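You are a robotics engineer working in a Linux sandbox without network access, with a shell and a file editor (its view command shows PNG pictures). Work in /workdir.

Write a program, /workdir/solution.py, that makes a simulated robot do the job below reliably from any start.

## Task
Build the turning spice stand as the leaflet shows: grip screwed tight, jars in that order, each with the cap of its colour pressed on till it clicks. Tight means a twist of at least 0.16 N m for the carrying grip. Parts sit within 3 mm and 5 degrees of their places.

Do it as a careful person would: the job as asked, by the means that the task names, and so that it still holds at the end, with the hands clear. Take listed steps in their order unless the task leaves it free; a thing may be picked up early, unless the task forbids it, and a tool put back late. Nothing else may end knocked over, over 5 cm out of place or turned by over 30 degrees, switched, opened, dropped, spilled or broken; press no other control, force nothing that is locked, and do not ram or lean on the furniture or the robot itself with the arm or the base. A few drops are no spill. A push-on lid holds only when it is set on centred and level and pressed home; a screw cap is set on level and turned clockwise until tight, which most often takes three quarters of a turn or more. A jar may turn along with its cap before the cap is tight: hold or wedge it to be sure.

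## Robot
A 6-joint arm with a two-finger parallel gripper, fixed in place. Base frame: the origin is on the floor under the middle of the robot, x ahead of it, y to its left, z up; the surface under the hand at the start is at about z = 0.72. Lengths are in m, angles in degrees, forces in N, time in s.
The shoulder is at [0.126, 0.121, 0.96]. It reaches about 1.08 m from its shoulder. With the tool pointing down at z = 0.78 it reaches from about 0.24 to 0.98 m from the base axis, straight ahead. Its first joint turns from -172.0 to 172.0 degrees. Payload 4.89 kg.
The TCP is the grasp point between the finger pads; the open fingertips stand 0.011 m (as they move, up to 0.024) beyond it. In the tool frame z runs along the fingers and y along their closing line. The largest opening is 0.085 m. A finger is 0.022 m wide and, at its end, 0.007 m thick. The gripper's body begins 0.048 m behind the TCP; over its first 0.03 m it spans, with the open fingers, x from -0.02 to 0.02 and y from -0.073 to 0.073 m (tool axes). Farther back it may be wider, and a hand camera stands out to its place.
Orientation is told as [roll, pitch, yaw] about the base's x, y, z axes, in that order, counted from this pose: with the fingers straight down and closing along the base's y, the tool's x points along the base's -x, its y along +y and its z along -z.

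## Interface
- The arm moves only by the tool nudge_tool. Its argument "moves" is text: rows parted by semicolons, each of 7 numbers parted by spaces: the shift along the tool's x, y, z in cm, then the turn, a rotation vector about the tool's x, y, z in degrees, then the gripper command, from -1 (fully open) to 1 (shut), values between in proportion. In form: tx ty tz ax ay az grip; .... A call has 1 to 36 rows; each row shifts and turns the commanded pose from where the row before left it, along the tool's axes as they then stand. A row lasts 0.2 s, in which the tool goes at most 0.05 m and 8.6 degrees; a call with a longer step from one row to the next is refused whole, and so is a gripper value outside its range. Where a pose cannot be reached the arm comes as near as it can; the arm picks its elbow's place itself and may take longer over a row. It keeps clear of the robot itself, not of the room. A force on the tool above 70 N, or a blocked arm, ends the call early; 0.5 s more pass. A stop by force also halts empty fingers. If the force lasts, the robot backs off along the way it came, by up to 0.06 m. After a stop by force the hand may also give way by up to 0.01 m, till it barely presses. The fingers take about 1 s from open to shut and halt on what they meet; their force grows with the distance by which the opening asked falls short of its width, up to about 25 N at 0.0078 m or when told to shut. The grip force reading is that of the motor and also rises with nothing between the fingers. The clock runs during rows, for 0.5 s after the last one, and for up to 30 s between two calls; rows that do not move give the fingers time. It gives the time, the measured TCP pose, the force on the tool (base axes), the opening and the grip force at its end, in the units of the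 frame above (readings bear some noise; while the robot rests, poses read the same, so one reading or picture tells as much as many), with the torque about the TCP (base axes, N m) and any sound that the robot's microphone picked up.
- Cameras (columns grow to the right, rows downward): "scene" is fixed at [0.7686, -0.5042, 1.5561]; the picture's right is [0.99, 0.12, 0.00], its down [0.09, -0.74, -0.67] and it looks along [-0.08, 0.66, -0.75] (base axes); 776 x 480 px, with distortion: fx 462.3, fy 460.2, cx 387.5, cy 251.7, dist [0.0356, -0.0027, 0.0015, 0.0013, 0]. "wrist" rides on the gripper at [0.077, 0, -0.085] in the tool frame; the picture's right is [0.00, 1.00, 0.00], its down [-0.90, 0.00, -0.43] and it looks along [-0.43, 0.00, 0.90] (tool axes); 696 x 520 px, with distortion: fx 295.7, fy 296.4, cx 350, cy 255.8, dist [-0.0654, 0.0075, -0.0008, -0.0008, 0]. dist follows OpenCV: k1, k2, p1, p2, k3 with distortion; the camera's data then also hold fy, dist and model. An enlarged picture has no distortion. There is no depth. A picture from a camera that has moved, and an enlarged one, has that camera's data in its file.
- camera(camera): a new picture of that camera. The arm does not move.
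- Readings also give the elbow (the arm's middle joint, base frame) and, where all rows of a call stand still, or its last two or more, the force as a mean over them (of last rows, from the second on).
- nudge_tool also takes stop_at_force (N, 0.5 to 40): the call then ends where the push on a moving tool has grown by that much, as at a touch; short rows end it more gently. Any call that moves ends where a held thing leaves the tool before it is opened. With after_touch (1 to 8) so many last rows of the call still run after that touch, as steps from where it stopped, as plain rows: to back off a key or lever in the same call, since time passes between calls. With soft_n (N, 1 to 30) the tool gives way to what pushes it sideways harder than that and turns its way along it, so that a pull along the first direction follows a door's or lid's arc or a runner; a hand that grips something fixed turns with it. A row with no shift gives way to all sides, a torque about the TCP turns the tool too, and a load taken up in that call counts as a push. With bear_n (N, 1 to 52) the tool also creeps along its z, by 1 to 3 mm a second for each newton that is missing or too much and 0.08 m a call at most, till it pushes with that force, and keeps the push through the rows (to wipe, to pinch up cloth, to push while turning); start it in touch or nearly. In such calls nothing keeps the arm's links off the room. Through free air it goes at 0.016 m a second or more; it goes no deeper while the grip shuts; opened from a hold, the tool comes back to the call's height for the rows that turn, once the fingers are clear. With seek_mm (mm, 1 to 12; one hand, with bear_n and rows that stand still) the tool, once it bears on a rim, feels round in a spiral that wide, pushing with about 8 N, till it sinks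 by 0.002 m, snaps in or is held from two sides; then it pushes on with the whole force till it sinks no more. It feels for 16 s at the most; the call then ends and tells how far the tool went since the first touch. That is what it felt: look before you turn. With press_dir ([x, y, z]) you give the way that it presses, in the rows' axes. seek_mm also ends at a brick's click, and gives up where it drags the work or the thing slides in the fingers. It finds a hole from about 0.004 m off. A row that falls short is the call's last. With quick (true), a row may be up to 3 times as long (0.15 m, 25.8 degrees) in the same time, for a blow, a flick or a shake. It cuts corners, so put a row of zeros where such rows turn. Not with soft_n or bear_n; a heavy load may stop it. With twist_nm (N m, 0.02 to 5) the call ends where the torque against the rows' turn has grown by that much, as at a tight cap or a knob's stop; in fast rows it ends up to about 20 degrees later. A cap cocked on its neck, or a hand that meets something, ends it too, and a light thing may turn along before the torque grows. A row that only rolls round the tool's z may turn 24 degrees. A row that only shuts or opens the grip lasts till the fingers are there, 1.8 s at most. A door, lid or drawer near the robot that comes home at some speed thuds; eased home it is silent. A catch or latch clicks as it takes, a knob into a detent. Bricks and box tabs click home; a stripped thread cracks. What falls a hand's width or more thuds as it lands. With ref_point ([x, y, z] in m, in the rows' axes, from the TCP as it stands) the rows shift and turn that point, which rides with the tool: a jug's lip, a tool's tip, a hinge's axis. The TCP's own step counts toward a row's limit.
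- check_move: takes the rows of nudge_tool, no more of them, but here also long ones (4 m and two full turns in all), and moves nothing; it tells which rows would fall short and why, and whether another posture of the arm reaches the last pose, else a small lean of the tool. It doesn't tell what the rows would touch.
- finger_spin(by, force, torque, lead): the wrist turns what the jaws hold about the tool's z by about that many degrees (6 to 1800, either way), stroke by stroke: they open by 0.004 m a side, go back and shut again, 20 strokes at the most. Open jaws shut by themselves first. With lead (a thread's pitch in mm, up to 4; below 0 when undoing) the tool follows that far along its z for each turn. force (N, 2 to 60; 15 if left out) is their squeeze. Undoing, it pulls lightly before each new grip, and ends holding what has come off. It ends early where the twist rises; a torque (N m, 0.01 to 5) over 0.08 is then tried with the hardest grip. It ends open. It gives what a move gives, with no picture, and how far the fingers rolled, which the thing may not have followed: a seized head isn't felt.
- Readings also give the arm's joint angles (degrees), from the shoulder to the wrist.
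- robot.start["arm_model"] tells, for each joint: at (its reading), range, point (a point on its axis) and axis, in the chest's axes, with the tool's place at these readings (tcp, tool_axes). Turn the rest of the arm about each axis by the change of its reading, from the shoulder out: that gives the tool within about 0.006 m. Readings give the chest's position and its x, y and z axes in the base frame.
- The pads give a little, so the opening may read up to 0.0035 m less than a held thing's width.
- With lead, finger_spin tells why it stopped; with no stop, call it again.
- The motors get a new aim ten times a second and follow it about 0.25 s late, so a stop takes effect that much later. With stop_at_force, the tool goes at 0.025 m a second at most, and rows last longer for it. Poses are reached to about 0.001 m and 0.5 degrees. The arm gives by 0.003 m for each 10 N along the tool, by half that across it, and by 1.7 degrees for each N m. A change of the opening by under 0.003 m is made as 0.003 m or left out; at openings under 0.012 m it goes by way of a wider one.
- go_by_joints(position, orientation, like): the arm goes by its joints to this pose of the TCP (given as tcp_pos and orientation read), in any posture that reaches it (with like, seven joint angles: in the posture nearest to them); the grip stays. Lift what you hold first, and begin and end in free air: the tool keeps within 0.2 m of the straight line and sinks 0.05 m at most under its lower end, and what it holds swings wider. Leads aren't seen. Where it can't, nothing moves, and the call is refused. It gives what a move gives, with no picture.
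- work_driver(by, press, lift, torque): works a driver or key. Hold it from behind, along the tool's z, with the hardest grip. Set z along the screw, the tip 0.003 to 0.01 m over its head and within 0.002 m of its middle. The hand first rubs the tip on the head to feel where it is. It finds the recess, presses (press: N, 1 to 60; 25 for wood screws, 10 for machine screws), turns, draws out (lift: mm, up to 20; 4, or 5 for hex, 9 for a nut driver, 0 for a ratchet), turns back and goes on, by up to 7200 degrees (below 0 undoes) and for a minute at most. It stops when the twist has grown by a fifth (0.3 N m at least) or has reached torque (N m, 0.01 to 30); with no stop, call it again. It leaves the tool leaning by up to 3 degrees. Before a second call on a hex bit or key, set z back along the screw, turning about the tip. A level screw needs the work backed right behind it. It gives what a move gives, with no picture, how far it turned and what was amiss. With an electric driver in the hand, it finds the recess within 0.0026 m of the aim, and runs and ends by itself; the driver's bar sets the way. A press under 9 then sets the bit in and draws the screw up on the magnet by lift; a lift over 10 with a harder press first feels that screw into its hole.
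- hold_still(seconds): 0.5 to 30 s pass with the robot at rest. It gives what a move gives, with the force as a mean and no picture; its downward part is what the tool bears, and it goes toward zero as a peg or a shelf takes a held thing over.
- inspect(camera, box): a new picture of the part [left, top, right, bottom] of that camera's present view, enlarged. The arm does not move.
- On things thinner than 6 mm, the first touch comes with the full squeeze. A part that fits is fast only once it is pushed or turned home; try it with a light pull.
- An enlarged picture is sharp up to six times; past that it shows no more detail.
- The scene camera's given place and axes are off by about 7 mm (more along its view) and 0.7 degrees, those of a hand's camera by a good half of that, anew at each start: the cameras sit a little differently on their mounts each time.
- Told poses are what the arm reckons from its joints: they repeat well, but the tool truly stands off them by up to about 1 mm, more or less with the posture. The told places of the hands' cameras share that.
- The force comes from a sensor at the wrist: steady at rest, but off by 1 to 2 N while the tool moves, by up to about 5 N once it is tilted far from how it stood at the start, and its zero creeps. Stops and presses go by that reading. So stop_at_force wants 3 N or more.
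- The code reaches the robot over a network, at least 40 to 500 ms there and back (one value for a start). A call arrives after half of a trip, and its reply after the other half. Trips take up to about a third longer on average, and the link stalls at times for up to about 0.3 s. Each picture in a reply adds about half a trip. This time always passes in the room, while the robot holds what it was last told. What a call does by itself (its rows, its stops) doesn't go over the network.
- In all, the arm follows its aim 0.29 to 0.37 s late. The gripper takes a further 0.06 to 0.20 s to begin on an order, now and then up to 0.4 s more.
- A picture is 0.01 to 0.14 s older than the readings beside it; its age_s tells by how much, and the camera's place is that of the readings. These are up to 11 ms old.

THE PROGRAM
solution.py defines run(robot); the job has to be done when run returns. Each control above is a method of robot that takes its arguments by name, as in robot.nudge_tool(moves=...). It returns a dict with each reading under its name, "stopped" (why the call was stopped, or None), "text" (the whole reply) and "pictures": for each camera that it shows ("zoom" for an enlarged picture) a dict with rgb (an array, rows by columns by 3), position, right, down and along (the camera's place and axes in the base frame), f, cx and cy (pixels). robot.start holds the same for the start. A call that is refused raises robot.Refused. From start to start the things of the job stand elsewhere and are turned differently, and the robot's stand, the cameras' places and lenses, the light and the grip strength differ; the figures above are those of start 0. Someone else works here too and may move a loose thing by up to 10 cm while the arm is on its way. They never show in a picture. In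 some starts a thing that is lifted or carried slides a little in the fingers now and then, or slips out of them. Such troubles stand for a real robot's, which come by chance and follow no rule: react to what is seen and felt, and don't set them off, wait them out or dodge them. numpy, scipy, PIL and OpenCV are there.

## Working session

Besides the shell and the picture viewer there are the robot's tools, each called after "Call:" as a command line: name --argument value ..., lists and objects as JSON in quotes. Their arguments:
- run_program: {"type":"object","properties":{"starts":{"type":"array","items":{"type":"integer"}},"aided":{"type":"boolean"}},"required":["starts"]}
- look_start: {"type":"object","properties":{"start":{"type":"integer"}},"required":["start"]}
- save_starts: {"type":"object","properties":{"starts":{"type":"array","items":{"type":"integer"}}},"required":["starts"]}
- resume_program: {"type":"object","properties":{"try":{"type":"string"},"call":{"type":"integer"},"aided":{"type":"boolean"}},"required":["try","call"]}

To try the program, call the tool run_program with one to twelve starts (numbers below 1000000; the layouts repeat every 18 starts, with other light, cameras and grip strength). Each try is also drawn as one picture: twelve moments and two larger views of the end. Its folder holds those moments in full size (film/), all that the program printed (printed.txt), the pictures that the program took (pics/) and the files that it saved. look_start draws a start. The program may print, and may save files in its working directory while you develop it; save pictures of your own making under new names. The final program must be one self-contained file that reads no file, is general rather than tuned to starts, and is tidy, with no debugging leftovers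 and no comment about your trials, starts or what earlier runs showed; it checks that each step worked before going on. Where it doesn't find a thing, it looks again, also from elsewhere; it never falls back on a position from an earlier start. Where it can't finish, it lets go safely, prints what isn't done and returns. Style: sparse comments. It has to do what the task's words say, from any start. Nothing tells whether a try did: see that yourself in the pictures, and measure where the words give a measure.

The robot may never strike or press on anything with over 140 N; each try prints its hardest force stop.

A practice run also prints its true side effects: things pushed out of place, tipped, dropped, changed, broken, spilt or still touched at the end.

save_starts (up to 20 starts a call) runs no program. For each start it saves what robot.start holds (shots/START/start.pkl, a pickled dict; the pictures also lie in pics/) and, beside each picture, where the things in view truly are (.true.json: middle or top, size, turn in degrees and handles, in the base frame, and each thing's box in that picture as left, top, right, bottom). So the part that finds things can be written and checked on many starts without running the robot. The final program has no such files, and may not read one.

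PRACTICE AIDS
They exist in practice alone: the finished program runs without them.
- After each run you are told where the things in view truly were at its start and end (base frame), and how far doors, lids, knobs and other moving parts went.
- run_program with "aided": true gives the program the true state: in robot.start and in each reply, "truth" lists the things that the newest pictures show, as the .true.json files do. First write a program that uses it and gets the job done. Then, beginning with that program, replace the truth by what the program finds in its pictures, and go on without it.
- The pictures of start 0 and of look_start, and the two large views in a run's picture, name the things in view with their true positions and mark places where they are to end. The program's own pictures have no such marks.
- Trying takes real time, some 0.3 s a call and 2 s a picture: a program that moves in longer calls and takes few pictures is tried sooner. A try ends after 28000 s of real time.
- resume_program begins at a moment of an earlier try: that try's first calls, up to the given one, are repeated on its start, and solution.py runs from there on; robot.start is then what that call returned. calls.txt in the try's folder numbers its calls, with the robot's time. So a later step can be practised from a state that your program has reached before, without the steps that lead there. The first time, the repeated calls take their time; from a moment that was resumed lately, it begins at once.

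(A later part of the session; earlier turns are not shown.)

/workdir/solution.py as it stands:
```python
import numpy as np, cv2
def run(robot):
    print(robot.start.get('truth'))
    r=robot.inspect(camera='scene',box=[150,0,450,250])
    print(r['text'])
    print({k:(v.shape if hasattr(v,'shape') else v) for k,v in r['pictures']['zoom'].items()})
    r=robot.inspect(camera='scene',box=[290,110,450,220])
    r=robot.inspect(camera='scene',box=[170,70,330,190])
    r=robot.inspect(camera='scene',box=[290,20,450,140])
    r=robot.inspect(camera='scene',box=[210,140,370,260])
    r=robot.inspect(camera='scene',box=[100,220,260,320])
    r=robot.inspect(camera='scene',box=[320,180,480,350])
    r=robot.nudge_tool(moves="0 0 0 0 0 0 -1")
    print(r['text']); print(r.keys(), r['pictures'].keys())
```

Call:
run_program --starts '[6]' --aided true

```text
start 6: the program ran to its end; ended at 2 s after 8 calls; force stops 0; side effects: none; picture: runs/002_start6/film.png
truly, at the start (base frame, m): bearing washer middle [0.8, 0.376, 0.742], turned -45.0 degrees; ball ring middle [0.86, 0.316, 0.743], turned -45.0 degrees; bearing washer middle [0.656, 0.536, 0.742], turned -45.0 degrees; turntable middle [0.412, 0.489, 0.748], turned 21.0 degrees; brass collar middle [0.641, 0.635, 0.733], turned -61.0 degrees; salt jar middle [1.096, 0.009, 0.758], turned 124.0 degrees; pepper jar middle [0.822, 0.077, 0.758], turned -81.0 degrees; chilli jar middle [0.928, 0.142, 0.758], turned -45.0 degrees; curry jar middle [0.865, 0.201, 0.758], turned 79.0 degrees; thyme jar middle [0.681, 0.387, 0.758], turned 9.0 degrees; ginger jar middle [0.977, 0.178, 0.758], turned -43.0 degrees; toothpick jar middle [1.049, 0.208, 0.758], turned 15.0 degrees; carrying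 grip middle [0.581, 0.67, 0.743], turned -98.0 degrees; white jar cap middle [0.957, -0.016, 0.736], turned 35.0 degrees; black jar cap middle [0.575, 0.116, 0.728], turned -35.0 degrees; red jar cap middle [0.804, -0.089, 0.728], turned 94.0 degrees
truly, at the end (base frame, m): bearing washer middle [0.8, 0.376, 0.742], turned -45.0 degrees; ball ring middle [0.86, 0.316, 0.743], turned -45.0 degrees; bearing washer middle [0.656, 0.536, 0.742], turned -45.0 degrees; turntable middle [0.412, 0.489, 0.748], turned 21.0 degrees; brass collar middle [0.641, 0.635, 0.733], turned -61.0 degrees; salt jar middle [1.096, 0.009, 0.758], turned 124.0 degrees; pepper jar middle [0.822, 0.077, 0.758], turned -81.0 degrees; chilli jar middle [0.928, 0.142, 0.758], turned -45.0 degrees; curry jar middle [0.865, 0.201, 0.758], turned 79.0 degrees; thyme jar middle [0.681, 0.387, 0.758], turned 9.0 degrees; ginger jar middle [0.977, 0.178, 0.758], turned -43.0 degrees; toothpick jar middle [1.049, 0.208, 0.758], turned 15.0 degrees; carrying grip middle [0.581, 0.67, 0.743], turned -98.0 degrees; white jar cap middle [0.957, -0.016, 0.736], turned 35.0 degrees; black jar cap middle [0.575, 0.116, 0.728], turned -35.0 degrees; red jar cap middle [0.804, -0.089, 0.728], turned 94.0 degrees
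0.718, 0.748]}, {'name': 'salt jar', 'centre': [1.096, 0.009, 0.758], 'size': [0.042, 0.042, 0.06], 'yaw': 124.0, 'tilt': 0, 'foot_top_z': [0.728, 0.788]}, {'name': 'pepper jar', 'centre': [0.822, 0.077, 0.758], 'size': [0.042, 0.042, 0.06], 'yaw': -81.0, 'tilt': 0, 'foot_top_z': [0.728, 0.788]}, {'name': 'chilli jar', 'centre': [0.928, 0.142, 0.758], 'size': [0.042, 0.042, 0.06], 'yaw': -45.0, 'tilt': 0, 'foot_top_z': [0.728, 0.788]}, {'name': 'curry jar', 'centre': [0.865, 0.201, 0.758], 'size': [0.042, 0.042, 0.06], 'yaw': 79.0, 'tilt': 0, 'foot_top_z': [0.728, 0.788]}, {'name': 'thyme jar', 'centre': [0.681, 0.387, 0.758], 'size': [0.042, 0.042, 0.06], 'yaw': 9.0, 'tilt': 0, 'foot_top_z': [0.728, 0.788]}, {'name': 'ginger jar', 'centre': [0.977, 0.178, 0.758], 'size': [0.042, 0.042, 0.06], 'yaw': -43.0, 'tilt': 0, 'foot_top_z': [0.728, 0.788]}, {'name': 'toothpick jar', 'centre': [1.049, 0.208, 0.758], 'size': [0.042, 0.042, 0.06], 'yaw': 15.0, 'tilt': 0, 'foot_top_z': [0.728, 0.788]}, {'name': 'carrying grip', 'centre': [0.581, 0.67, 0.743], 'size': [0.03, 0.03, 0.078], 'yaw': -98.0, 'tilt': 88, 'foot_top_z': [0.726, 0.759]}, {'name': 'white jar cap', 'centre': [0.957, -0.016, 0.736], 'size': [0.042, 0.042, 0.016], 'yaw': 35.0, 'tilt': 0, 'foot_top_z': [0.728, 0.744]}, {'name': 'black jar cap', 'centre': [0.575, 0.116, 0.728], 'size': [0.042, 0.042, 0.016], 'yaw': -35.0, 'tilt': 0, 'foot_top_z': [0.72, 0.736]}, {'name': 'red jar cap', 'centre': [0.804, -0.089, 0.728], 'size': [0.042, 0.042, 0.016], 'yaw': 94.0, 'tilt': 0, 'foot_top_z': [0.72, 0.736]}]
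1.92 times; it has an f, cx and cy of its own
{'position': (3,), 'right': (3,), 'down': (3,), 'along': (3,), 'f': 1285.3, 'cx': 555.4, 'cy': 484.1, 'age_s': 0.084, 'rgb': (481, 776, 3)}
time: 2.4
tcp_pos: [0.3872, 0.3111, 1.0353]
orientation: [0.0, 0.0, 0.0]
ft_force: [0.2, 0.0, -0.2]
mean force: [0.22, -0.17, -0.43]
wrist_torque: [0.01, 0.02, 0.0]
gripper_width: 0.0851
finger_force: 0.1
joint angles: [26.3, -6.3, 0.0, 111.9, 105.6, 90.0, 26.2]
elbow: [0.0148, -0.014, 1.382]
joints allow a turn about the tool's z of: [140.0, -200.0]
chest position: [0.0, -0.0001, 0.96]
chest axes: [[1.0, 0.0, 0.0], [0.0, 1.0, 0.0], [0.0, 0.0, 1.0]]
dict_keys(['stopped', 'text', 'time', 'tcp_pos', 'orientation', 'ft_force', 'mean force', 'wrist_torque', 'gripper_width', 'finger_force', 'joint angles', 'elbow', "joints allow a turn about the tool's z of", 'chest position', 'chest axes', 'truth', 'pictures']) dict_keys([])
```

```bash
cd /workdir; ls -R runs/002_start6; cat runs/002_start6/calls.txt
```

```text
runs/002_start6:
calls.txt
film
film.png
pics
printed.txt
solution.py

runs/002_start6/film:
00_0s.png
01_0s.png
02_0s.png
03_0s.png
04_0s.png
05_0s.png
06_2s.png
07_2s.png
08_2s.png
09_2s.png
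10_2s.png
11_2s.png

runs/002_start6/pics:
000_scene.json
000_scene.png
000_wrist.json
000_wrist.png
001_zoom.json
001_zoom.png
002_zoom.json
002_zoom.png
003_zoom.json
003_zoom.png
004_zoom.json
004_zoom.png
005_zoom.json
005_zoom.png
006_zoom.json
006_zoom.png
007_zoom.json
007_zoom.png
1 0.1 s inspect
2 0.3 s inspect
3 0.5 s inspect
4 0.7 s inspect
5 0.9 s inspect
6 1.1 s inspect
7 1.3 s inspect
8 2.4 s nudge_tool
```

View /workdir/runs/002_start6/film.png

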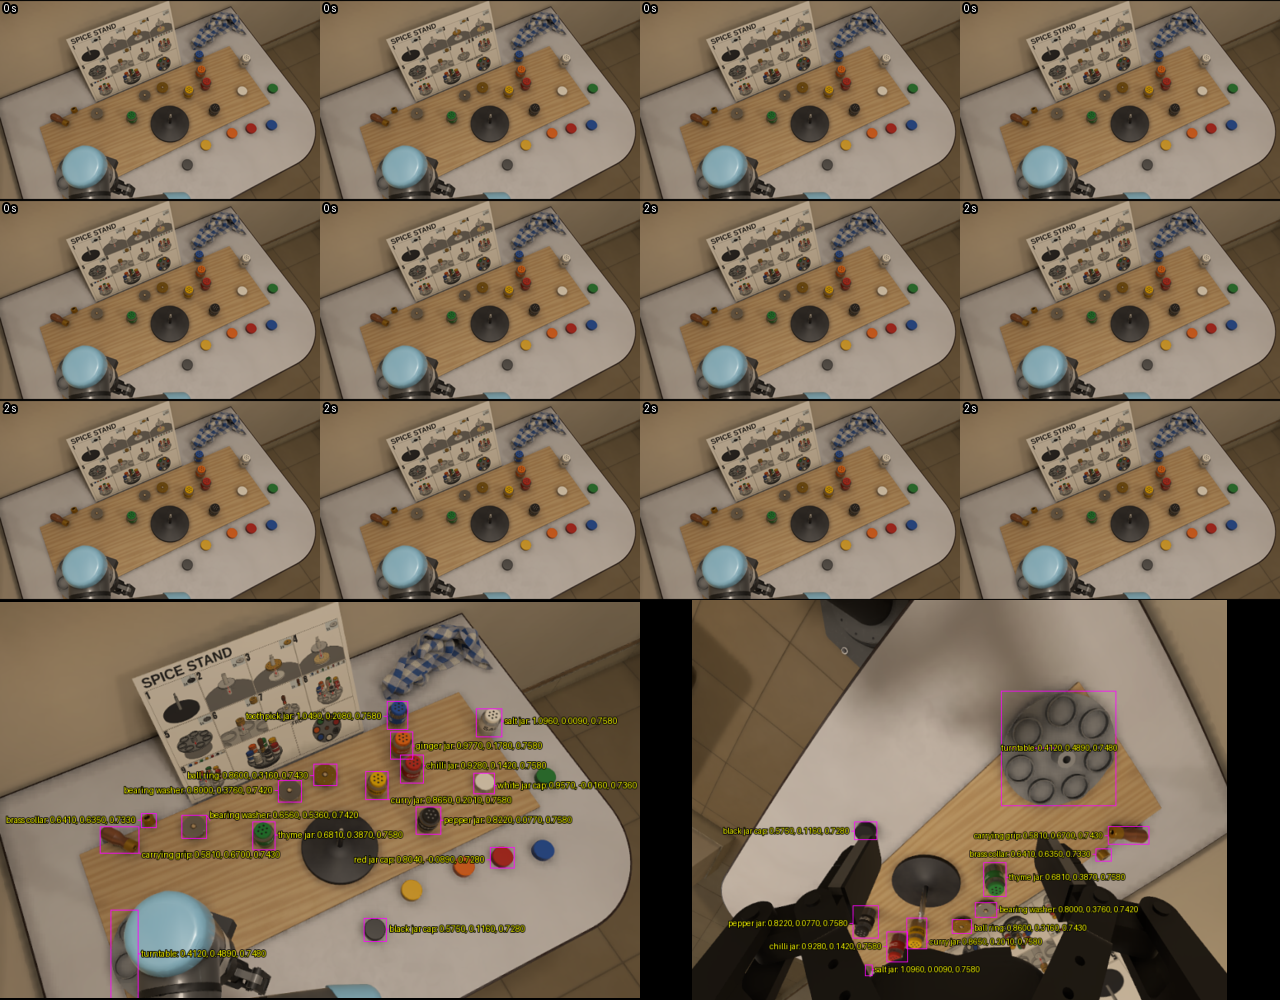

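```bash
cd /workdir; python3 -c "
import cv2,numpy as np
ims=[cv2.resize(cv2.imread(f'runs/002_start6/pics/00{i}_zoom.png'),(776,480)) for i in (2,3,4,5,6,7)]
cv2.imwrite('dev/a.png',np.vstack([np.hstack(ims[i*2:i*2+2]) for i in range(3)]))"
```

```text
(no output)
```

View /workdir/dev/a.png

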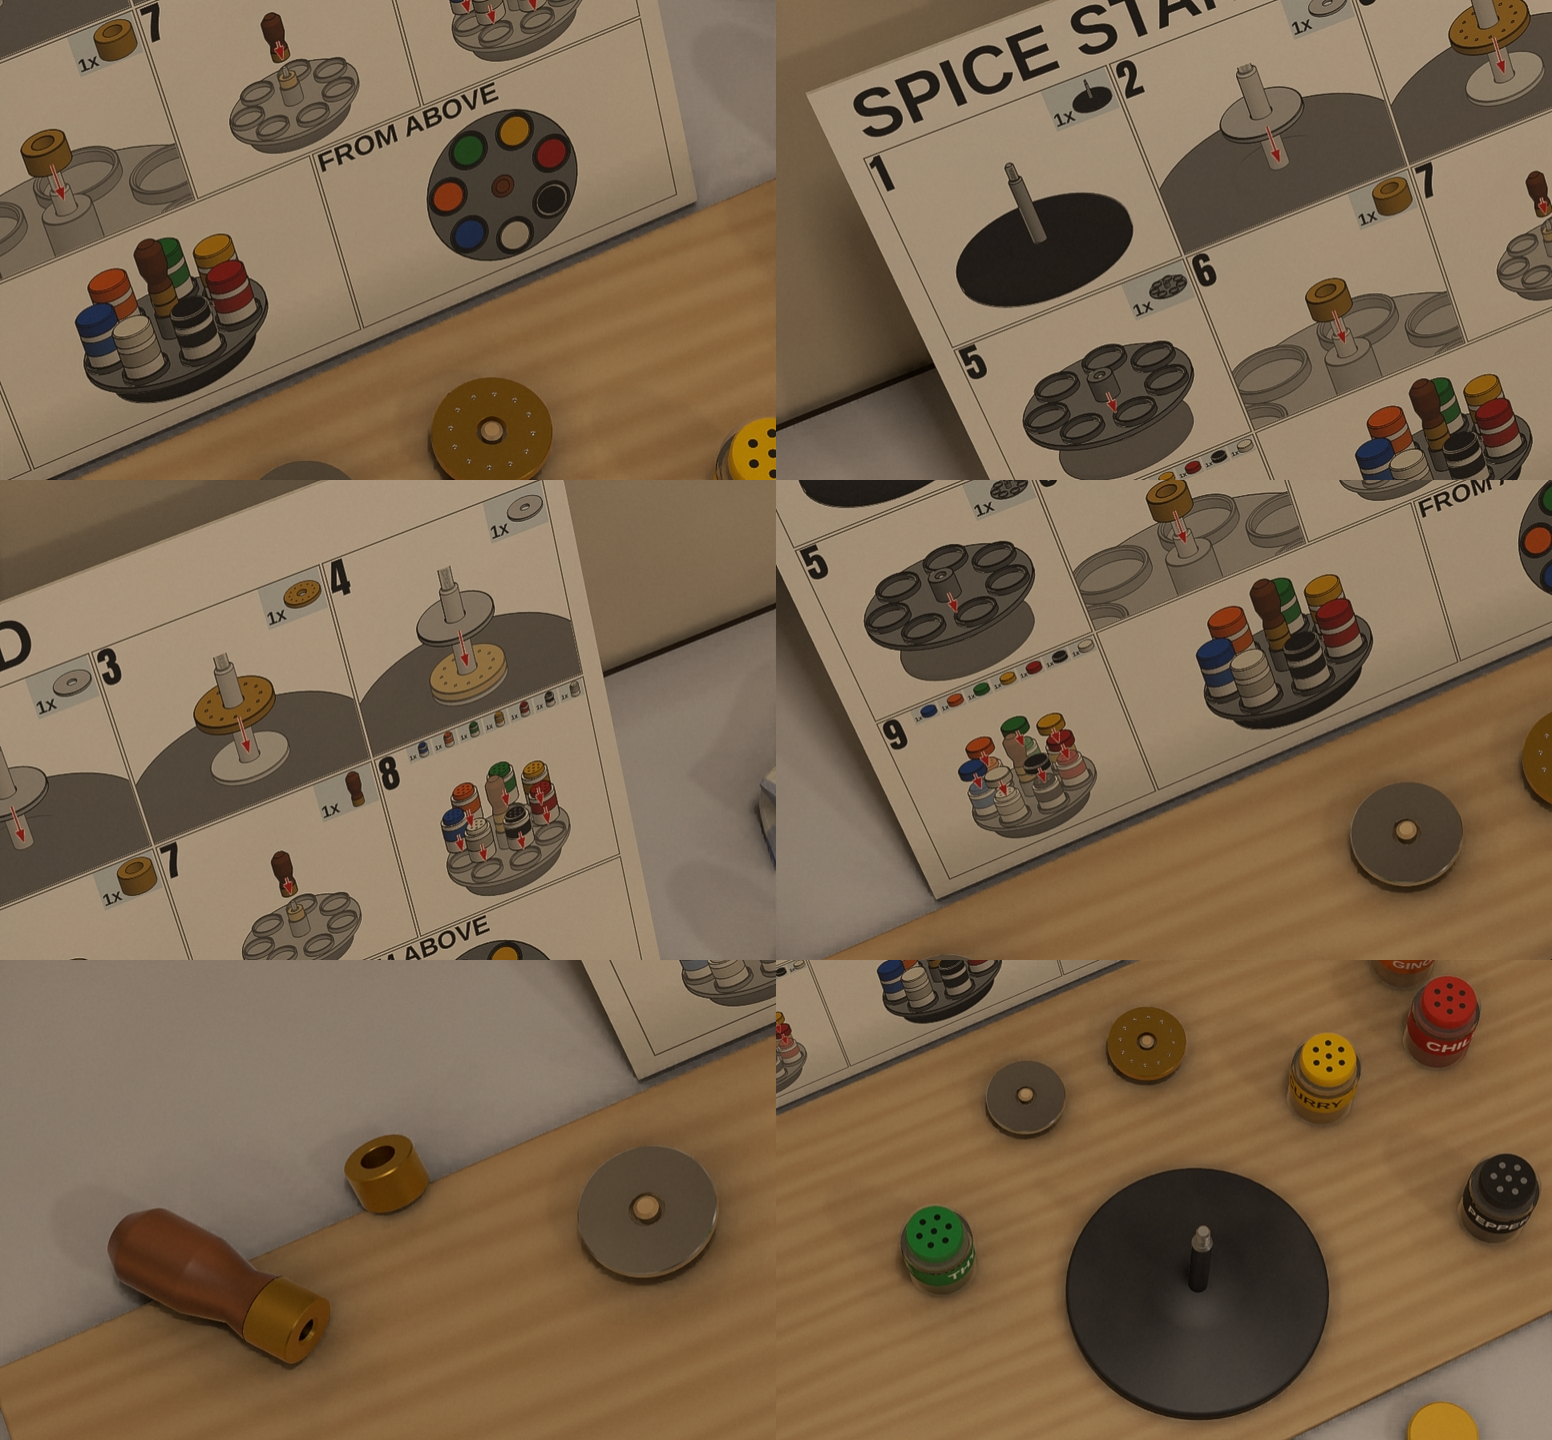

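```bash
cd /workdir; pip list 2>/dev/null | head -40; cat > dev/rect.py <<'E'
import pickle,cv2,numpy as np,json
def proj(p,X):
    R=np.array([p['right'],p['down'],p['along']]);c=(X-np.array(p['position']))@R.T
    x=c[...,0]/c[...,2];y=c[...,1]/c[...,2];k1,k2,p1,p2,k3=p['dist'];r=x*x+y*y;d=1+k1*r+k2*r*r
    return (p['f']*(x*d+2*p1*x*y+p2*(r+2*x*x))+p['cx']).astype('f'),(p['fy']*(y*d+p1*(r+2*y*y)+2*p2*x*y)+p['cy']).astype('f')
ims=[]
ex=np.array([1,-1,0])/2**.5;ey=np.array([1,1,0])/2**.5
for s in range(18):
    d=pickle.load(open(f'shots/{s}/start.pkl','rb'));p=d['pictures']['scene']
    t=[t for t in json.load(open(f'shots/{s}/pics/000_scene.true.json'))['things'] if t['name']=='ball ring'][0]
    o=np.array(t['centre']);o[2]=0.722
    print(s,'robot in ring frame',np.round([-o@ex,-o@ey],3))
    a,b=np.meshgrid(np.arange(-.85,.7,.003),np.arange(.4,-.65,-.003))
    X=o+a[...,None]*ex+b[...,None]*ey
    u,v=proj(p,X)
    im=cv2.remap(p['rgb'][:,:,::-1].copy(),u,v,1)
    cv2.putText(im,str(s),(10,30),0,1,(0,255,0),2)
    ims.append(im)
for g in range(2):
    cv2.imwrite(f'dev/m{g}.png',np.vstack([np.hstack(ims[g*9+i*3:g*9+i*3+3]) for i in range(3)]))
E
python3 dev/rect.py
```

```text
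0 robot in ring frame [-0.335 -0.731]
1 robot in ring frame [-0.235 -0.731]
2 robot in ring frame [-0.185 -0.681]
3 robot in ring frame [-0.385 -0.781]
4 robot in ring frame [-0.285 -0.73 ]
5 robot in ring frame [-0.235 -0.731]
6 robot in ring frame [-0.385 -0.832]
7 robot in ring frame [-0.284 -0.731]
8 robot in ring frame [-0.235 -0.831]
9 robot in ring frame [-0.385 -0.731]
10 robot in ring frame [-0.285 -0.88 ]
11 robot in ring frame [-0.385 -0.731]
12 robot in ring frame [-0.185 -0.681]
13 robot in ring frame [-0.285 -0.831]
14 robot in ring frame [-0.285 -0.73 ]
15 robot in ring frame [-0.285 -0.73 ]
16 robot in ring frame [-0.335 -0.781]
17 robot in ring frame [-0.235 -0.731]
```

View /workdir/dev/m0.png

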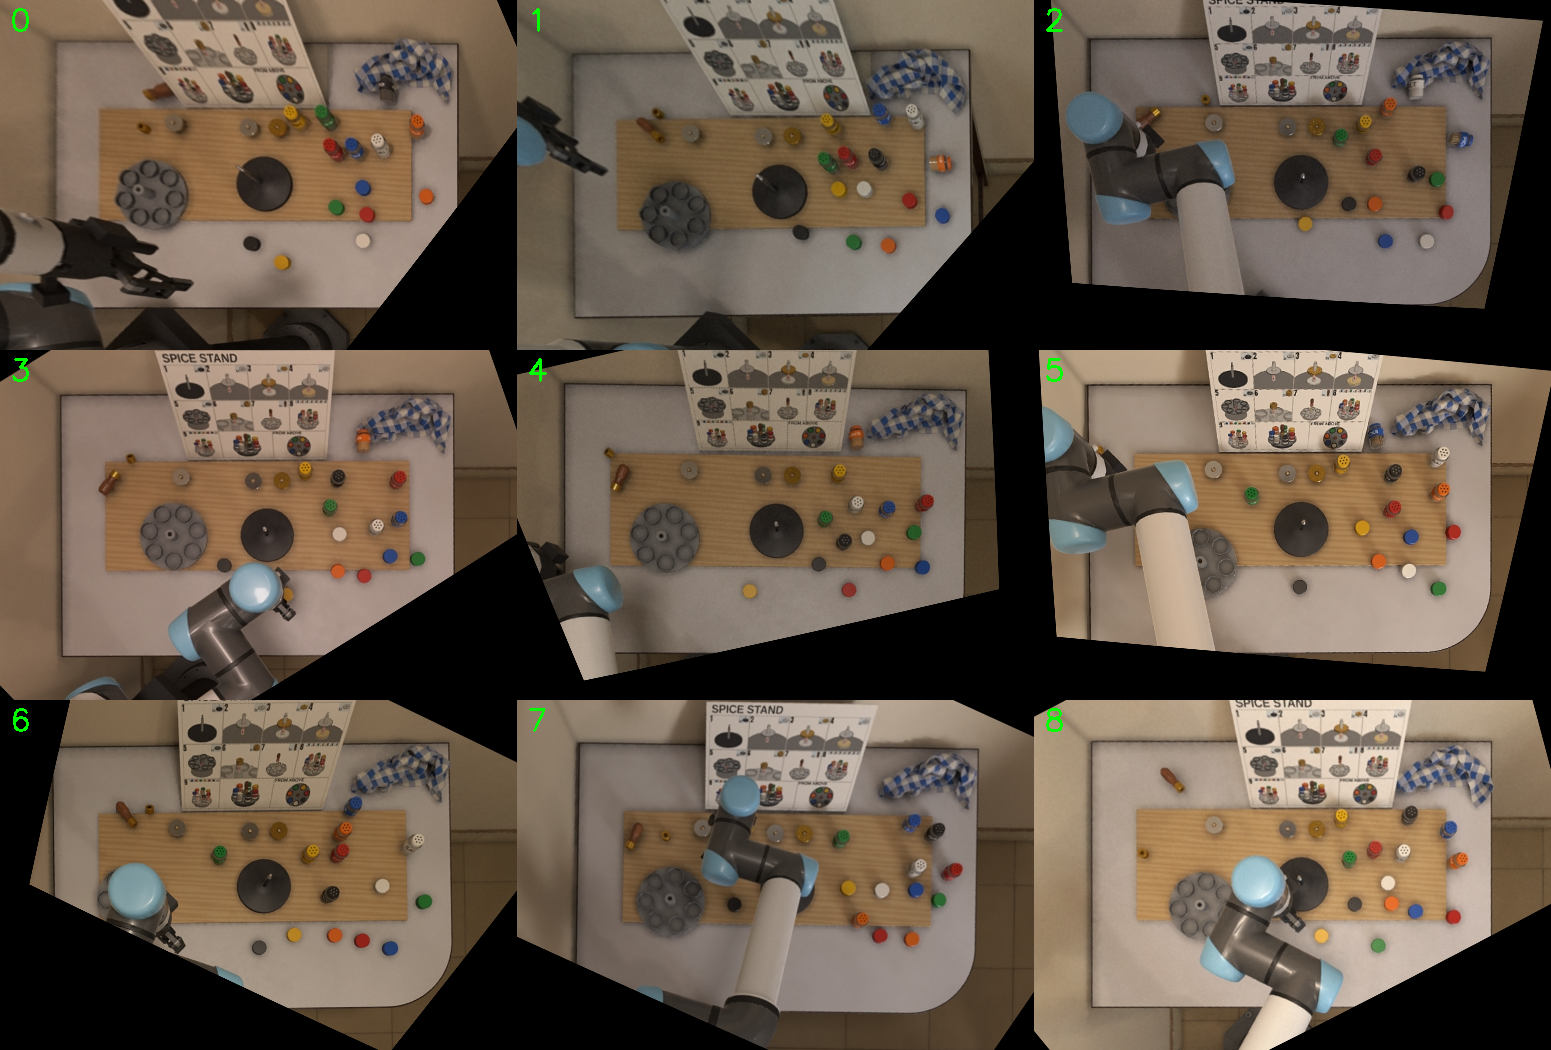

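View /workdir/dev/m1.png

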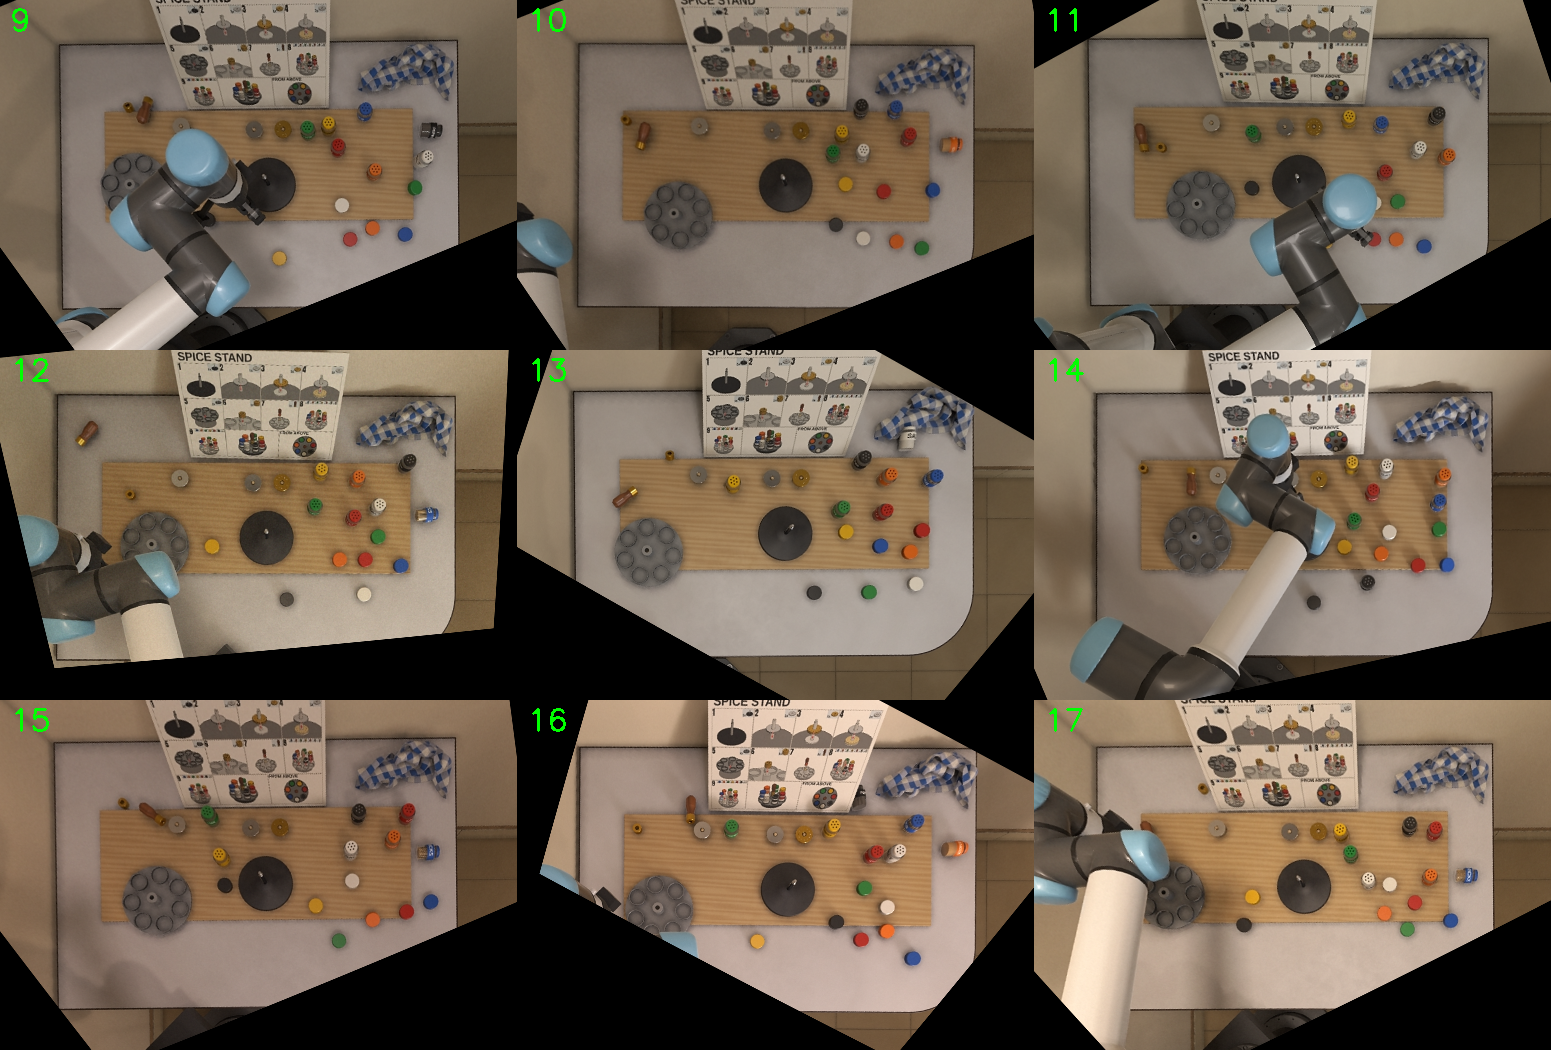

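```bash
cd /workdir; mkdir -p src; cat > src/a_core.py <<'E'
"""Builds the turning spice stand: bearing, turntable, collar, grip, jars and caps."""
import itertools

import cv2
import numpy as np
from scipy.spatial.transform import Rotation

UP = np.array([0.0, 0.0, 1.0])
FINGERS_DOWN = np.diag([-1.0, 1.0, -1.0])
MAX_OPENING = 0.085


class Trouble(Exception):
    """A step did not work."""


# ---------------------------------------------------------------- geometry

def unit(v):
    v = np.asarray(v, float)
    return v / np.maximum(np.linalg.norm(v, axis=-1, keepdims=True), 1e-12)


def norm(v):
    return float(np.linalg.norm(v))


def turn(vector):
    return cv2.Rodrigues(np.asarray(vector, float))[0]


def heading(degrees):
    return np.array([np.cos(np.radians(degrees)), np.sin(np.radians(degrees)), 0.0])


def bearing(v):
    return float(np.degrees(np.arctan2(v[1], v[0])))


def flat(v):
    return np.array([v[0], v[1], 0.0])


def at_height(p, z):
    return np.array([p[0], p[1], z])


def wrap(degrees):
    return (degrees + 180.0) % 360.0 - 180.0


def angle(a, b):
    return float(np.degrees(np.arccos(np.clip(unit(a) @ unit(b), -1, 1))))


def swing(a, b):
    """The smallest rotation that takes direction a to direction b."""
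    axis = np.cross(a, b)
    if norm(axis) < 1e-9:
        axis = across(a)[0]
    return turn(unit(axis) * np.radians(angle(a, b)))


def across(axis):
    first = unit(np.cross(axis, UP if abs(axis[2]) < 0.8 else [1.0, 0.0, 0.0]))
    return first, np.cross(axis, first)


def tool_axes(z, x):
    z = unit(z)
    x = unit(x - z * (x @ z))
    return np.column_stack([x, np.cross(z, x), z])


def hanging(side):
    """Fingers straight down, the camera towards the heading `side`."""
    return tool_axes(-UP, heading(side))


def finger_reach(width):
    """How far the fingertips stand beyond the TCP at this opening."""
    return float(np.sqrt(0.0571 ** 2 - (width / 2 - 0.0049) ** 2) - 0.0325)


# ---------------------------------------------------------------- arm

class Kinematics:
    """Closed-form model of the arm, with its lengths taken from the robot's own description."""

    def __init__(self, start):
        model = start["arm_model"]
        points = np.array(model["point"]) + start["chest position"]
        tcp = np.array(model["tcp"]) + start["chest position"]
        left, last = np.array(model["axis"][1]), np.array(model["axis"][6])

        def planar(v):
            return norm(v - left * (v @ left))

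        self.origin = points[0]
        self.upper = planar(points[3] - points[1])
        self.fore = planar(points[4] - points[3])
        self.offset = (points[5] - points[0]) @ left
        self.link = abs((points[6] - points[5]) @ model["axis"][5])
        self.hand = (tcp - points[5]) @ last
        self.limits = np.array(model["range"])[[0, 1, 3, 4, 5, 6]]

    def solve(self, p, z):
        """Five joint angles, the tool's axes at zero roll and the arm's joints' places; or None."""
        wrist = p - self.hand * z
        rel = wrist - self.origin
        radius = np.hypot(rel[0], rel[1])
        if radius < self.offset + 0.05:
            return None
        q1 = bearing(rel) - np.degrees(np.arcsin(self.offset / radius))
        out, left = heading(q1), heading(q1 + 90)
        link = unit(np.cross(left, z)) * -1.0
        knuckle = wrist - self.link * link
        u, h = (knuckle - self.origin) @ out, knuckle[2] - self.origin[2]
        bend = (u * u + h * h - self.upper ** 2 - self.fore ** 2) / (2 * self.upper * self.fore)
        if abs(bend) >= 1:
            return None
        q3 = np.arccos(bend)
        q2 = np.arctan2(u, h) - np.arctan2(self.fore * np.sin(q3), self.upper + self.fore * np.cos(q3))
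        pitch = np.arctan2(link[2], link @ out)
        q5 = np.arccos(np.clip(z @ left, -1, 1))
        joints = np.array([q1, *np.degrees([q2, q3, q2 + q3 + pitch, q5])])
        elbow = self.origin + self.upper * (np.sin(q2) * out + np.cos(q2) * UP)
        return joints, tool_axes(z, -link), (elbow, knuckle - self.offset * left, knuckle, wrist)

    def joints(self, p, axes, margin=4.0):
        """All six joint angles for a pose, or None where it is out of reach."""
        found = self.solve(p, axes[:, 2])
        if found is None:
            return None
        zero = found[1]
        q = np.append(found[0], np.degrees(np.arctan2(axes[:, 0] @ zero[:, 1], axes[:, 0] @ zero[:, 0])))
        inside = (q > self.limits[:, 0] + margin) & (q < self.limits[:, 1] - margin)
        return q if inside.all() and q[2] > 3 * margin else None
E
cat > dev/k.py <<'E'
exec(open('src/a_core.py').read())
import pickle
for s in (0,3,7):
    st=pickle.load(open(f'shots/{s}/start.pkl','rb'))
    k=Kinematics(st);print(k.__dict__ if s==0 else '')
    print(k.joints(np.array(st['tcp_pos']),FINGERS_DOWN).round(1),st['joint angles'])
m=st['arm_model']
def fk(q):
    R=np.eye(3);t=np.zeros(3)
    for i in range(7):
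        r=turn(np.array(m['axis'][i])*np.radians(q[i]-m['at'][i]));c=np.array(m['point'][i])
        t=t+R@(c-r@c);R=R@r
    return R@m['tcp']+t+st['chest position'],R@np.array(m['tool_axes']).T
for q in ([10,20,0,80,120,60,40],[30,10,0,100,70,130,-100]):
    p,R=fk(q);print(k.joints(p,R).round(1),q)
E
python3 dev/k.py
```

```text
{'origin': array([0.0602, 0.    , 0.9599]), 'upper': 0.42505425872440833, 'fore': 0.39205116443507815, 'offset': np.float64(0.13404272), 'link': np.float64(0.09995869999999998), 'hand': np.float64(0.24209747999999975), 'limits': array([[-170.,  170.],
       [ -95.,  112.],
       [   2.,  164.],
       [ -66.,  273.],
       [-170.,  170.],
       [-175.,  175.]])}
[-28.4 -18.  118.9 100.9  90.  -28.4] [-28.4, -17.9, 0.0, 118.9, 101.0, 90.0, -28.3]

[-10.1   2.6 106.4 109.   90.  -10.1] [-10.1, 2.6, 0.0, 106.4, 109.0, 90.0, -10.2]

[ 29.5  12.8 101.8 114.6  90.   29.5] [29.4, 12.8, 0.0, 101.8, 114.6, 90.0, 29.5]
[ 10.  20.  80. 120.  60.  40.] [10, 20, 0, 80, 120, 60, 40]
[  30.   10.  100.   70.  130. -100.] [30, 10, 0, 100, 70, 130, -100]
```

```bash
cd /workdir; cat > src/b_arm.py <<'E'


class Arm:
    """Moves the hand and keeps the latest readings."""

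    def __init__(self, robot):
        self.robot = robot
        self.model = Kinematics(robot.start)
        self.note(robot.start)
        self.opening = MAX_OPENING

    def note(self, reply):
        self.reply = reply
        self.p = np.array(reply["tcp_pos"], float)
        self.axes = Rotation.from_euler("xyz", reply["orientation"], degrees=True).as_matrix() @ FINGERS_DOWN
        self.width = reply["gripper_width"]
        self.force = np.array(reply.get("mean force", reply["ft_force"]), float)
        self.roll = reply["joint angles"][-1]
        return reply

    def send(self, poses, pause=0, **options):
        """Runs through the poses, one row each, and then stands for `pause` rows."""
        grip = 1 - 2 * np.clip(self.opening, 0, MAX_OPENING) / MAX_OPENING
        poses = list(poses)
        poses += [poses[-1] if poses else (self.p, self.axes)] * pause
        while poses:
            p, axes, rows = self.p, self.axes, []
            for q, frame in poses[:36]:
                shift = axes.T @ (q - p) * 100
                spin = Rotation.from_matrix(axes.T @ frame).as_rotvec(degrees=True)
                rows.append(" ".join(f"{v:.4f}" for v in (*shift, *spin, grip)))
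                p, axes = q, frame
            poses = poses[36:]
            if self.note(self.robot.nudge_tool(moves="; ".join(rows), **options))["stopped"]:
                break
        return self.reply

    def line(self, start, goal, step):
        """Poses along a straight line, with the roll taking the way that its joint allows."""
        (p0, a0), (p1, a1) = start, goal
        ends = [self.model.joints(*pose, margin=-1.0) for pose in (start, goal)]
        if ends[0] is None or ends[1] is None:
            raise Trouble("a pose is out of reach")
        tip = Rotation.from_matrix(swing(a0[:, 2], a1[:, 2])).as_rotvec() * (angle(a0[:, 2], a1[:, 2]) > 1e-3)
        count = max(1, int(np.ceil(norm(p1 - p0) / step)))
        while True:
            poses = []
            for s in np.arange(1, count + 1) / count:
                p = p0 + s * (p1 - p0)
                found = self.model.solve(p, turn(s * tip) @ a0[:, 2])
                if found is None:
                    raise Trouble("the way leads out of reach")
                roll = np.radians(ends[0][5] + s * (ends[1][5] - ends[0][5]))
                poses.append((p, found[1] @ turn(UP * roll)))
            frames = [a0] + [frame for _, frame in poses]
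            worst = max(norm(cv2.Rodrigues(a.T @ b)[0]) for a, b in zip(frames, frames[1:]))
            if worst < np.radians(8.0):
                return poses
            count = int(count * worst / np.radians(7.8)) + 1

    def go(self, *goals, step=0.045, pause=0, **options):
        poses, start = [], (self.p, self.axes)
        for goal in goals:
            poses += self.line(start, goal, step)
            start = goal
        return self.send(poses, pause, **options)

    def set_opening(self, width):
        self.opening = width
        return self.send([], 2)
E
cat > dev/build.sh <<'E'
#!/bin/bash
# usage: build.sh [experiment file]
cd /workdir; cat src/*.py $@ > solution.py; python3 -c "import ast;ast.parse(open('solution.py').read())"
E
chmod +x dev/build.sh
cat > dev/e1.py <<'E'

import pickle
LOG=[]
def shot(robot,arm,tag,cam='wrist',box=None):
    r=robot.camera(camera=cam) if box is None else robot.inspect(camera=cam,box=box)
    pic=list(r['pictures'].values())[0]
    LOG.append(dict(tag=tag,pic=pic,p=arm.p.copy(),axes=arm.axes.copy(),width=arm.width,truth=r.get('truth')))
    return pic
def pix(pic,X):
    c=np.array([pic['right'],pic['down'],pic['along']])@(X-np.array(pic['position']))
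    return np.array([pic['f']*c[0]/c[2]+pic['cx'],pic['f']*c[1]/c[2]+pic['cy']])
def box(pic,X,h,w=None):
    u=pix(pic,X);w=w or h;H,W=pic['rgb'].shape[:2]
    return [int(max(0,u[0]-w)),int(max(0,u[1]-h)),int(min(W,u[0]+w)),int(min(H,u[1]+h))]
def run(robot):
    arm=Arm(robot)
    T={t['name']:np.array(t['centre']) for t in robot.start['truth']}
    ex,ey=heading(-45),heading(45)
    post=T['ball ring']-0.04*ex-0.16*ey
    sc=robot.start['pictures']['scene']
    def view(X,side,dist,tilt=0):
        axes=hanging(side); axes=turn(axes[:,1]*np.radians(tilt))@axes
        p=X-axes@np.array([0.0,0,dist])
        r=arm.go((p,axes),pause=2)
        print(side,tilt,r['time'],r['stopped'],((arm.p-p)*1000).round(1),round(norm(cv2.Rodrigues(arm.axes.T@axes)[0])*57.3,2),r['joint angles'])
    for side,tilt in ((200,0),(270,0),(340,0),(110,0),(200,25),(200,-30)):
        view(at_height(post,.77),side,0.13,tilt)
        pic=shot(robot,arm,'post')
        shot(robot,arm,'postz',box=box(pic,at_height(post,.77),110,147))
    for name in ('ball ring','brass collar','carrying grip','turntable','chilli jar','red jar cap'):
        for side,tilt in ((225,0),(170,-30)):
            view(T[name],side,0.13,tilt)
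            pic=shot(robot,arm,name)
            h=140 if name=='turntable' else 70
            shot(robot,arm,name+'z',box=box(pic,T[name],h,h*1.33))
    spot=post-0.26*ey-0.1*ex
    for side,w in ((45,.085),(45,.042),(135,.042)):
        arm.opening=w
        axes=tool_axes(ex if side==45 else ex,UP if side==45 else ey)
        axes=turn(ey*np.radians(30))@axes
        p=at_height(spot,.95)+0.1*ex
        arm.go((p,axes),pause=4)
        shot(robot,arm,'hand','scene',box(sc,p-axes[:,2]*.1,100,160))
    for w in (.085,.05,.026,0):
        arm.opening=w
        arm.go((at_height(spot,.76),hanging(200)),pause=4)
        r=arm.go((at_height(spot,.72),hanging(200)),step=.002,stop_at_force=4)
        print(w,r['text'][:330])
        r=robot.hold_still(seconds=.5);print(r['tcp_pos'],r['ft_force'],finger_reach(w))
    arm.go((at_height(spot,.9),hanging(200)))
    pickle.dump(LOG,open('log.pkl','wb'))
E
dev/build.sh dev/e1.py
```

```text
(no output)
```

Call:
run_program --starts '[14]' --aided true

```text
start 14: the program ran to its end; ended at 112 s after 74 calls; force stops 0; side effects: none; picture: runs/003_start14/film.png
truly, at the start (base frame, m): bearing washer middle [0.658, 0.375, 0.742], turned -45.0 degrees; ball ring middle [0.718, 0.315, 0.743], turned -45.0 degrees; bearing washer middle [0.515, 0.536, 0.742], turned -45.0 degrees; turntable middle [0.336, 0.446, 0.748], turned -68.0 degrees; brass collar middle [0.373, 0.711, 0.736], turned -2.0 degrees; salt jar middle [0.875, 0.193, 0.758], turned -30.0 degrees; pepper jar middle [0.6, -0.005, 0.75], turned -148.0 degrees; chilli jar middle [0.796, 0.171, 0.758], turned 164.0 degrees; curry jar middle [0.81, 0.271, 0.758], turned 42.0 degrees; thyme jar middle [0.699, 0.15, 0.758],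 turned -122.0 degrees; ginger jar middle [0.973, 0.057, 0.758], turned 155.0 degrees; toothpick jar middle [0.91, 0.013, 0.758], turned -141.0 degrees; carrying grip middle [0.445, 0.578, 0.743], turned 46.0 degrees; white jar cap middle [0.755, 0.057, 0.736], turned -45.0 degrees; black jar cap middle [0.449, 0.068, 0.728], turned -60.0 degrees; red jar cap middle [0.746, -0.074, 0.736], turned -180.0 degrees
truly, at the end (base frame, m): bearing washer middle [0.658, 0.375, 0.742], turned -45.0 degrees; ball ring middle [0.718, 0.315, 0.743], turned -45.0 degrees; bearing washer middle [0.515, 0.536, 0.742], turned -45.0 degrees; turntable middle [0.336, 0.446, 0.748], turned -68.0 degrees; brass collar middle [0.373, 0.711, 0.736], turned -2.0 degrees; salt jar middle [0.875, 0.193, 0.758], turned -30.0 degrees; pepper jar middle [0.6, -0.005, 0.75], turned -148.0 degrees; chilli jar middle [0.796, 0.171, 0.758], turned 164.0 degrees; curry jar middle [0.81, 0.271, 0.758], turned 42.0 degrees; thyme jar middle [0.699, 0.15, 0.758], turned -122.0 degrees; ginger jar middle [0.973, 0.057, 0.758], turned 155.0 degrees; toothpick jar middle [0.91, 0.013, 0.758], turned -141.0 degrees; carrying grip middle [0.445, 0.578, 0.743], turned 46.0 degrees; white jar cap middle [0.755, 0.057, 0.736], turned -45.0 degrees; black jar cap middle [0.449, 0.068, 0.728], turned -60.0 degrees; red jar cap middle [0.746, -0.074, 0.736], turned -180.0 degrees
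1.2 -0.2] 0.22 [56.3, 45.8, 0.0, 66.5, 112.1, 89.8, 11.3]
170 -30 35.8 stopped in row 9: the arm was blocked (hand on something outside); the commanded pose is now the measured one [18.9 -3.1  4.4] 15.66 [66.2, 45.4, 0.0, 73.6, 124.5, 111.5, 61.7]
225 0 38.7 None [-0.6  0.4 -0.4] 0.32 [45.2, 34.6, 0.0, 85.2, 119.9, 89.9, 0.0]
170 -30 42.0 None [0.4 0.7 0.3] 0.14 [59.6, 34.6, 0.0, 97.6, 143.4, 117.9, 66.9]
225 0 45.3 None [-0.6 -0.1 -0.5] 0.28 [43.6, 14.5, 0.0, 115.6, 130.2, 90.2, -1.4]
170 -30 48.5 None [0.6 0.3 1. ] 0.32 [62.9, 17.7, 0.0, 124.4, 151.7, 118.2, 70.5]
225 0 53.0 None [ 0.2 -0.3  0.8] 0.0 [2.9, 41.4, 0.0, 70.8, 112.2, 90.0, -42.1]
170 -30 56.3 None [-0.4  0.5  0. ] 0.14 [7.1, 31.6, 0.0, 106.3, 166.9, 98.4, 14.9]
225 0 59.7 None [ 0.4 -0.4  0.7] 0.14 [-17.3, 34.6, 0.0, 86.3, 120.9, 90.1, -62.4]
170 -30 63.0 None [-0.4  0.1 -0.2] 0.26 [-20.0, 26.6, 0.0, 121.2, 177.5, 85.2, -8.6]
0.085 time: 92.3
tcp_pos: [0.3211, 0.1172, 0.7308]
orientation: [0.1, 0.0, 20.1]
ft_force: [0.5, -0.8, 1.7]
wrist_torque: [0.14, 0.15, -0.01]
gripper_width: 0.0851
finger_force: 0.7
joint angles: [-3.8, 17.9, 0.0, 158.9, 176.7, 89.9, -24.0]
elbow: [0.1908, -0.002, 1.364]
joints allow a turn about the tool's z of: [200.0, -150.0]
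chest
[0.3211, 0.1172, 0.7309] [0.8, -0.8, 1.1] 0.010472665730671162
0.05 time: 98.1
tcp_pos: [0.322, 0.1167, 0.7412]
orientation: [0.1, 0.0, 20.1]
ft_force: [0.3, -0.4, 0.2]
wrist_torque: [0.06, 0.04, 0.0]
gripper_width: 0.05
finger_force: 0.2
joint angles: [-3.9, 14.2, 0.0, 158.6, 172.7, 89.9, -24.0]
elbow: [0.1641, 0.0002, 1.3722]
joints allow a turn about the tool's z of: [190.0, -150.0]
chest pos
[0.3221, 0.1167, 0.7411] [0.0, -0.1, -0.2] 0.02094529913846492
0.026 time: 103.6
tcp_pos: [0.3228, 0.1168, 0.7439]
orientation: [-0.2, 0.2, 20.1]
ft_force: [0.2, -0.7, 0.0]
wrist_torque: [0.13, 0.0, 0.0]
gripper_width: 0.0259
finger_force: 0.1
joint angles: [-3.6, 13.2, 0.0, 158.3, 171.4, 90.3, -23.7]
elbow: [0.1569, 0.0011, 1.374]
joints allow a turn about the tool's z of: [190.0, -150.0]
chest 
[0.3227, 0.1168, 0.7439] [0.0, -0.8, -0.1] 0.024022561866921775
0 time: 109.2
tcp_pos: [0.3216, 0.1174, 0.7439]
orientation: [0.1, -0.2, 19.6]
ft_force: [0.2, -0.4, 0.9]
wrist_torque: [0.07, 0.03, 0.0]
gripper_width: 0.0
finger_force: 22.4
joint angles: [-3.8, 13.2, 0.0, 158.7, 172.1, 89.8, -23.4]
elbow: [0.1569, -0.0001, 1.3741]
joints allow a turn about the tool's z of: [190.0, -150.0]
chest
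[0.3216, 0.1174, 0.7439] [0.2, -0.5, 0.4] 0.024389366317441076
```

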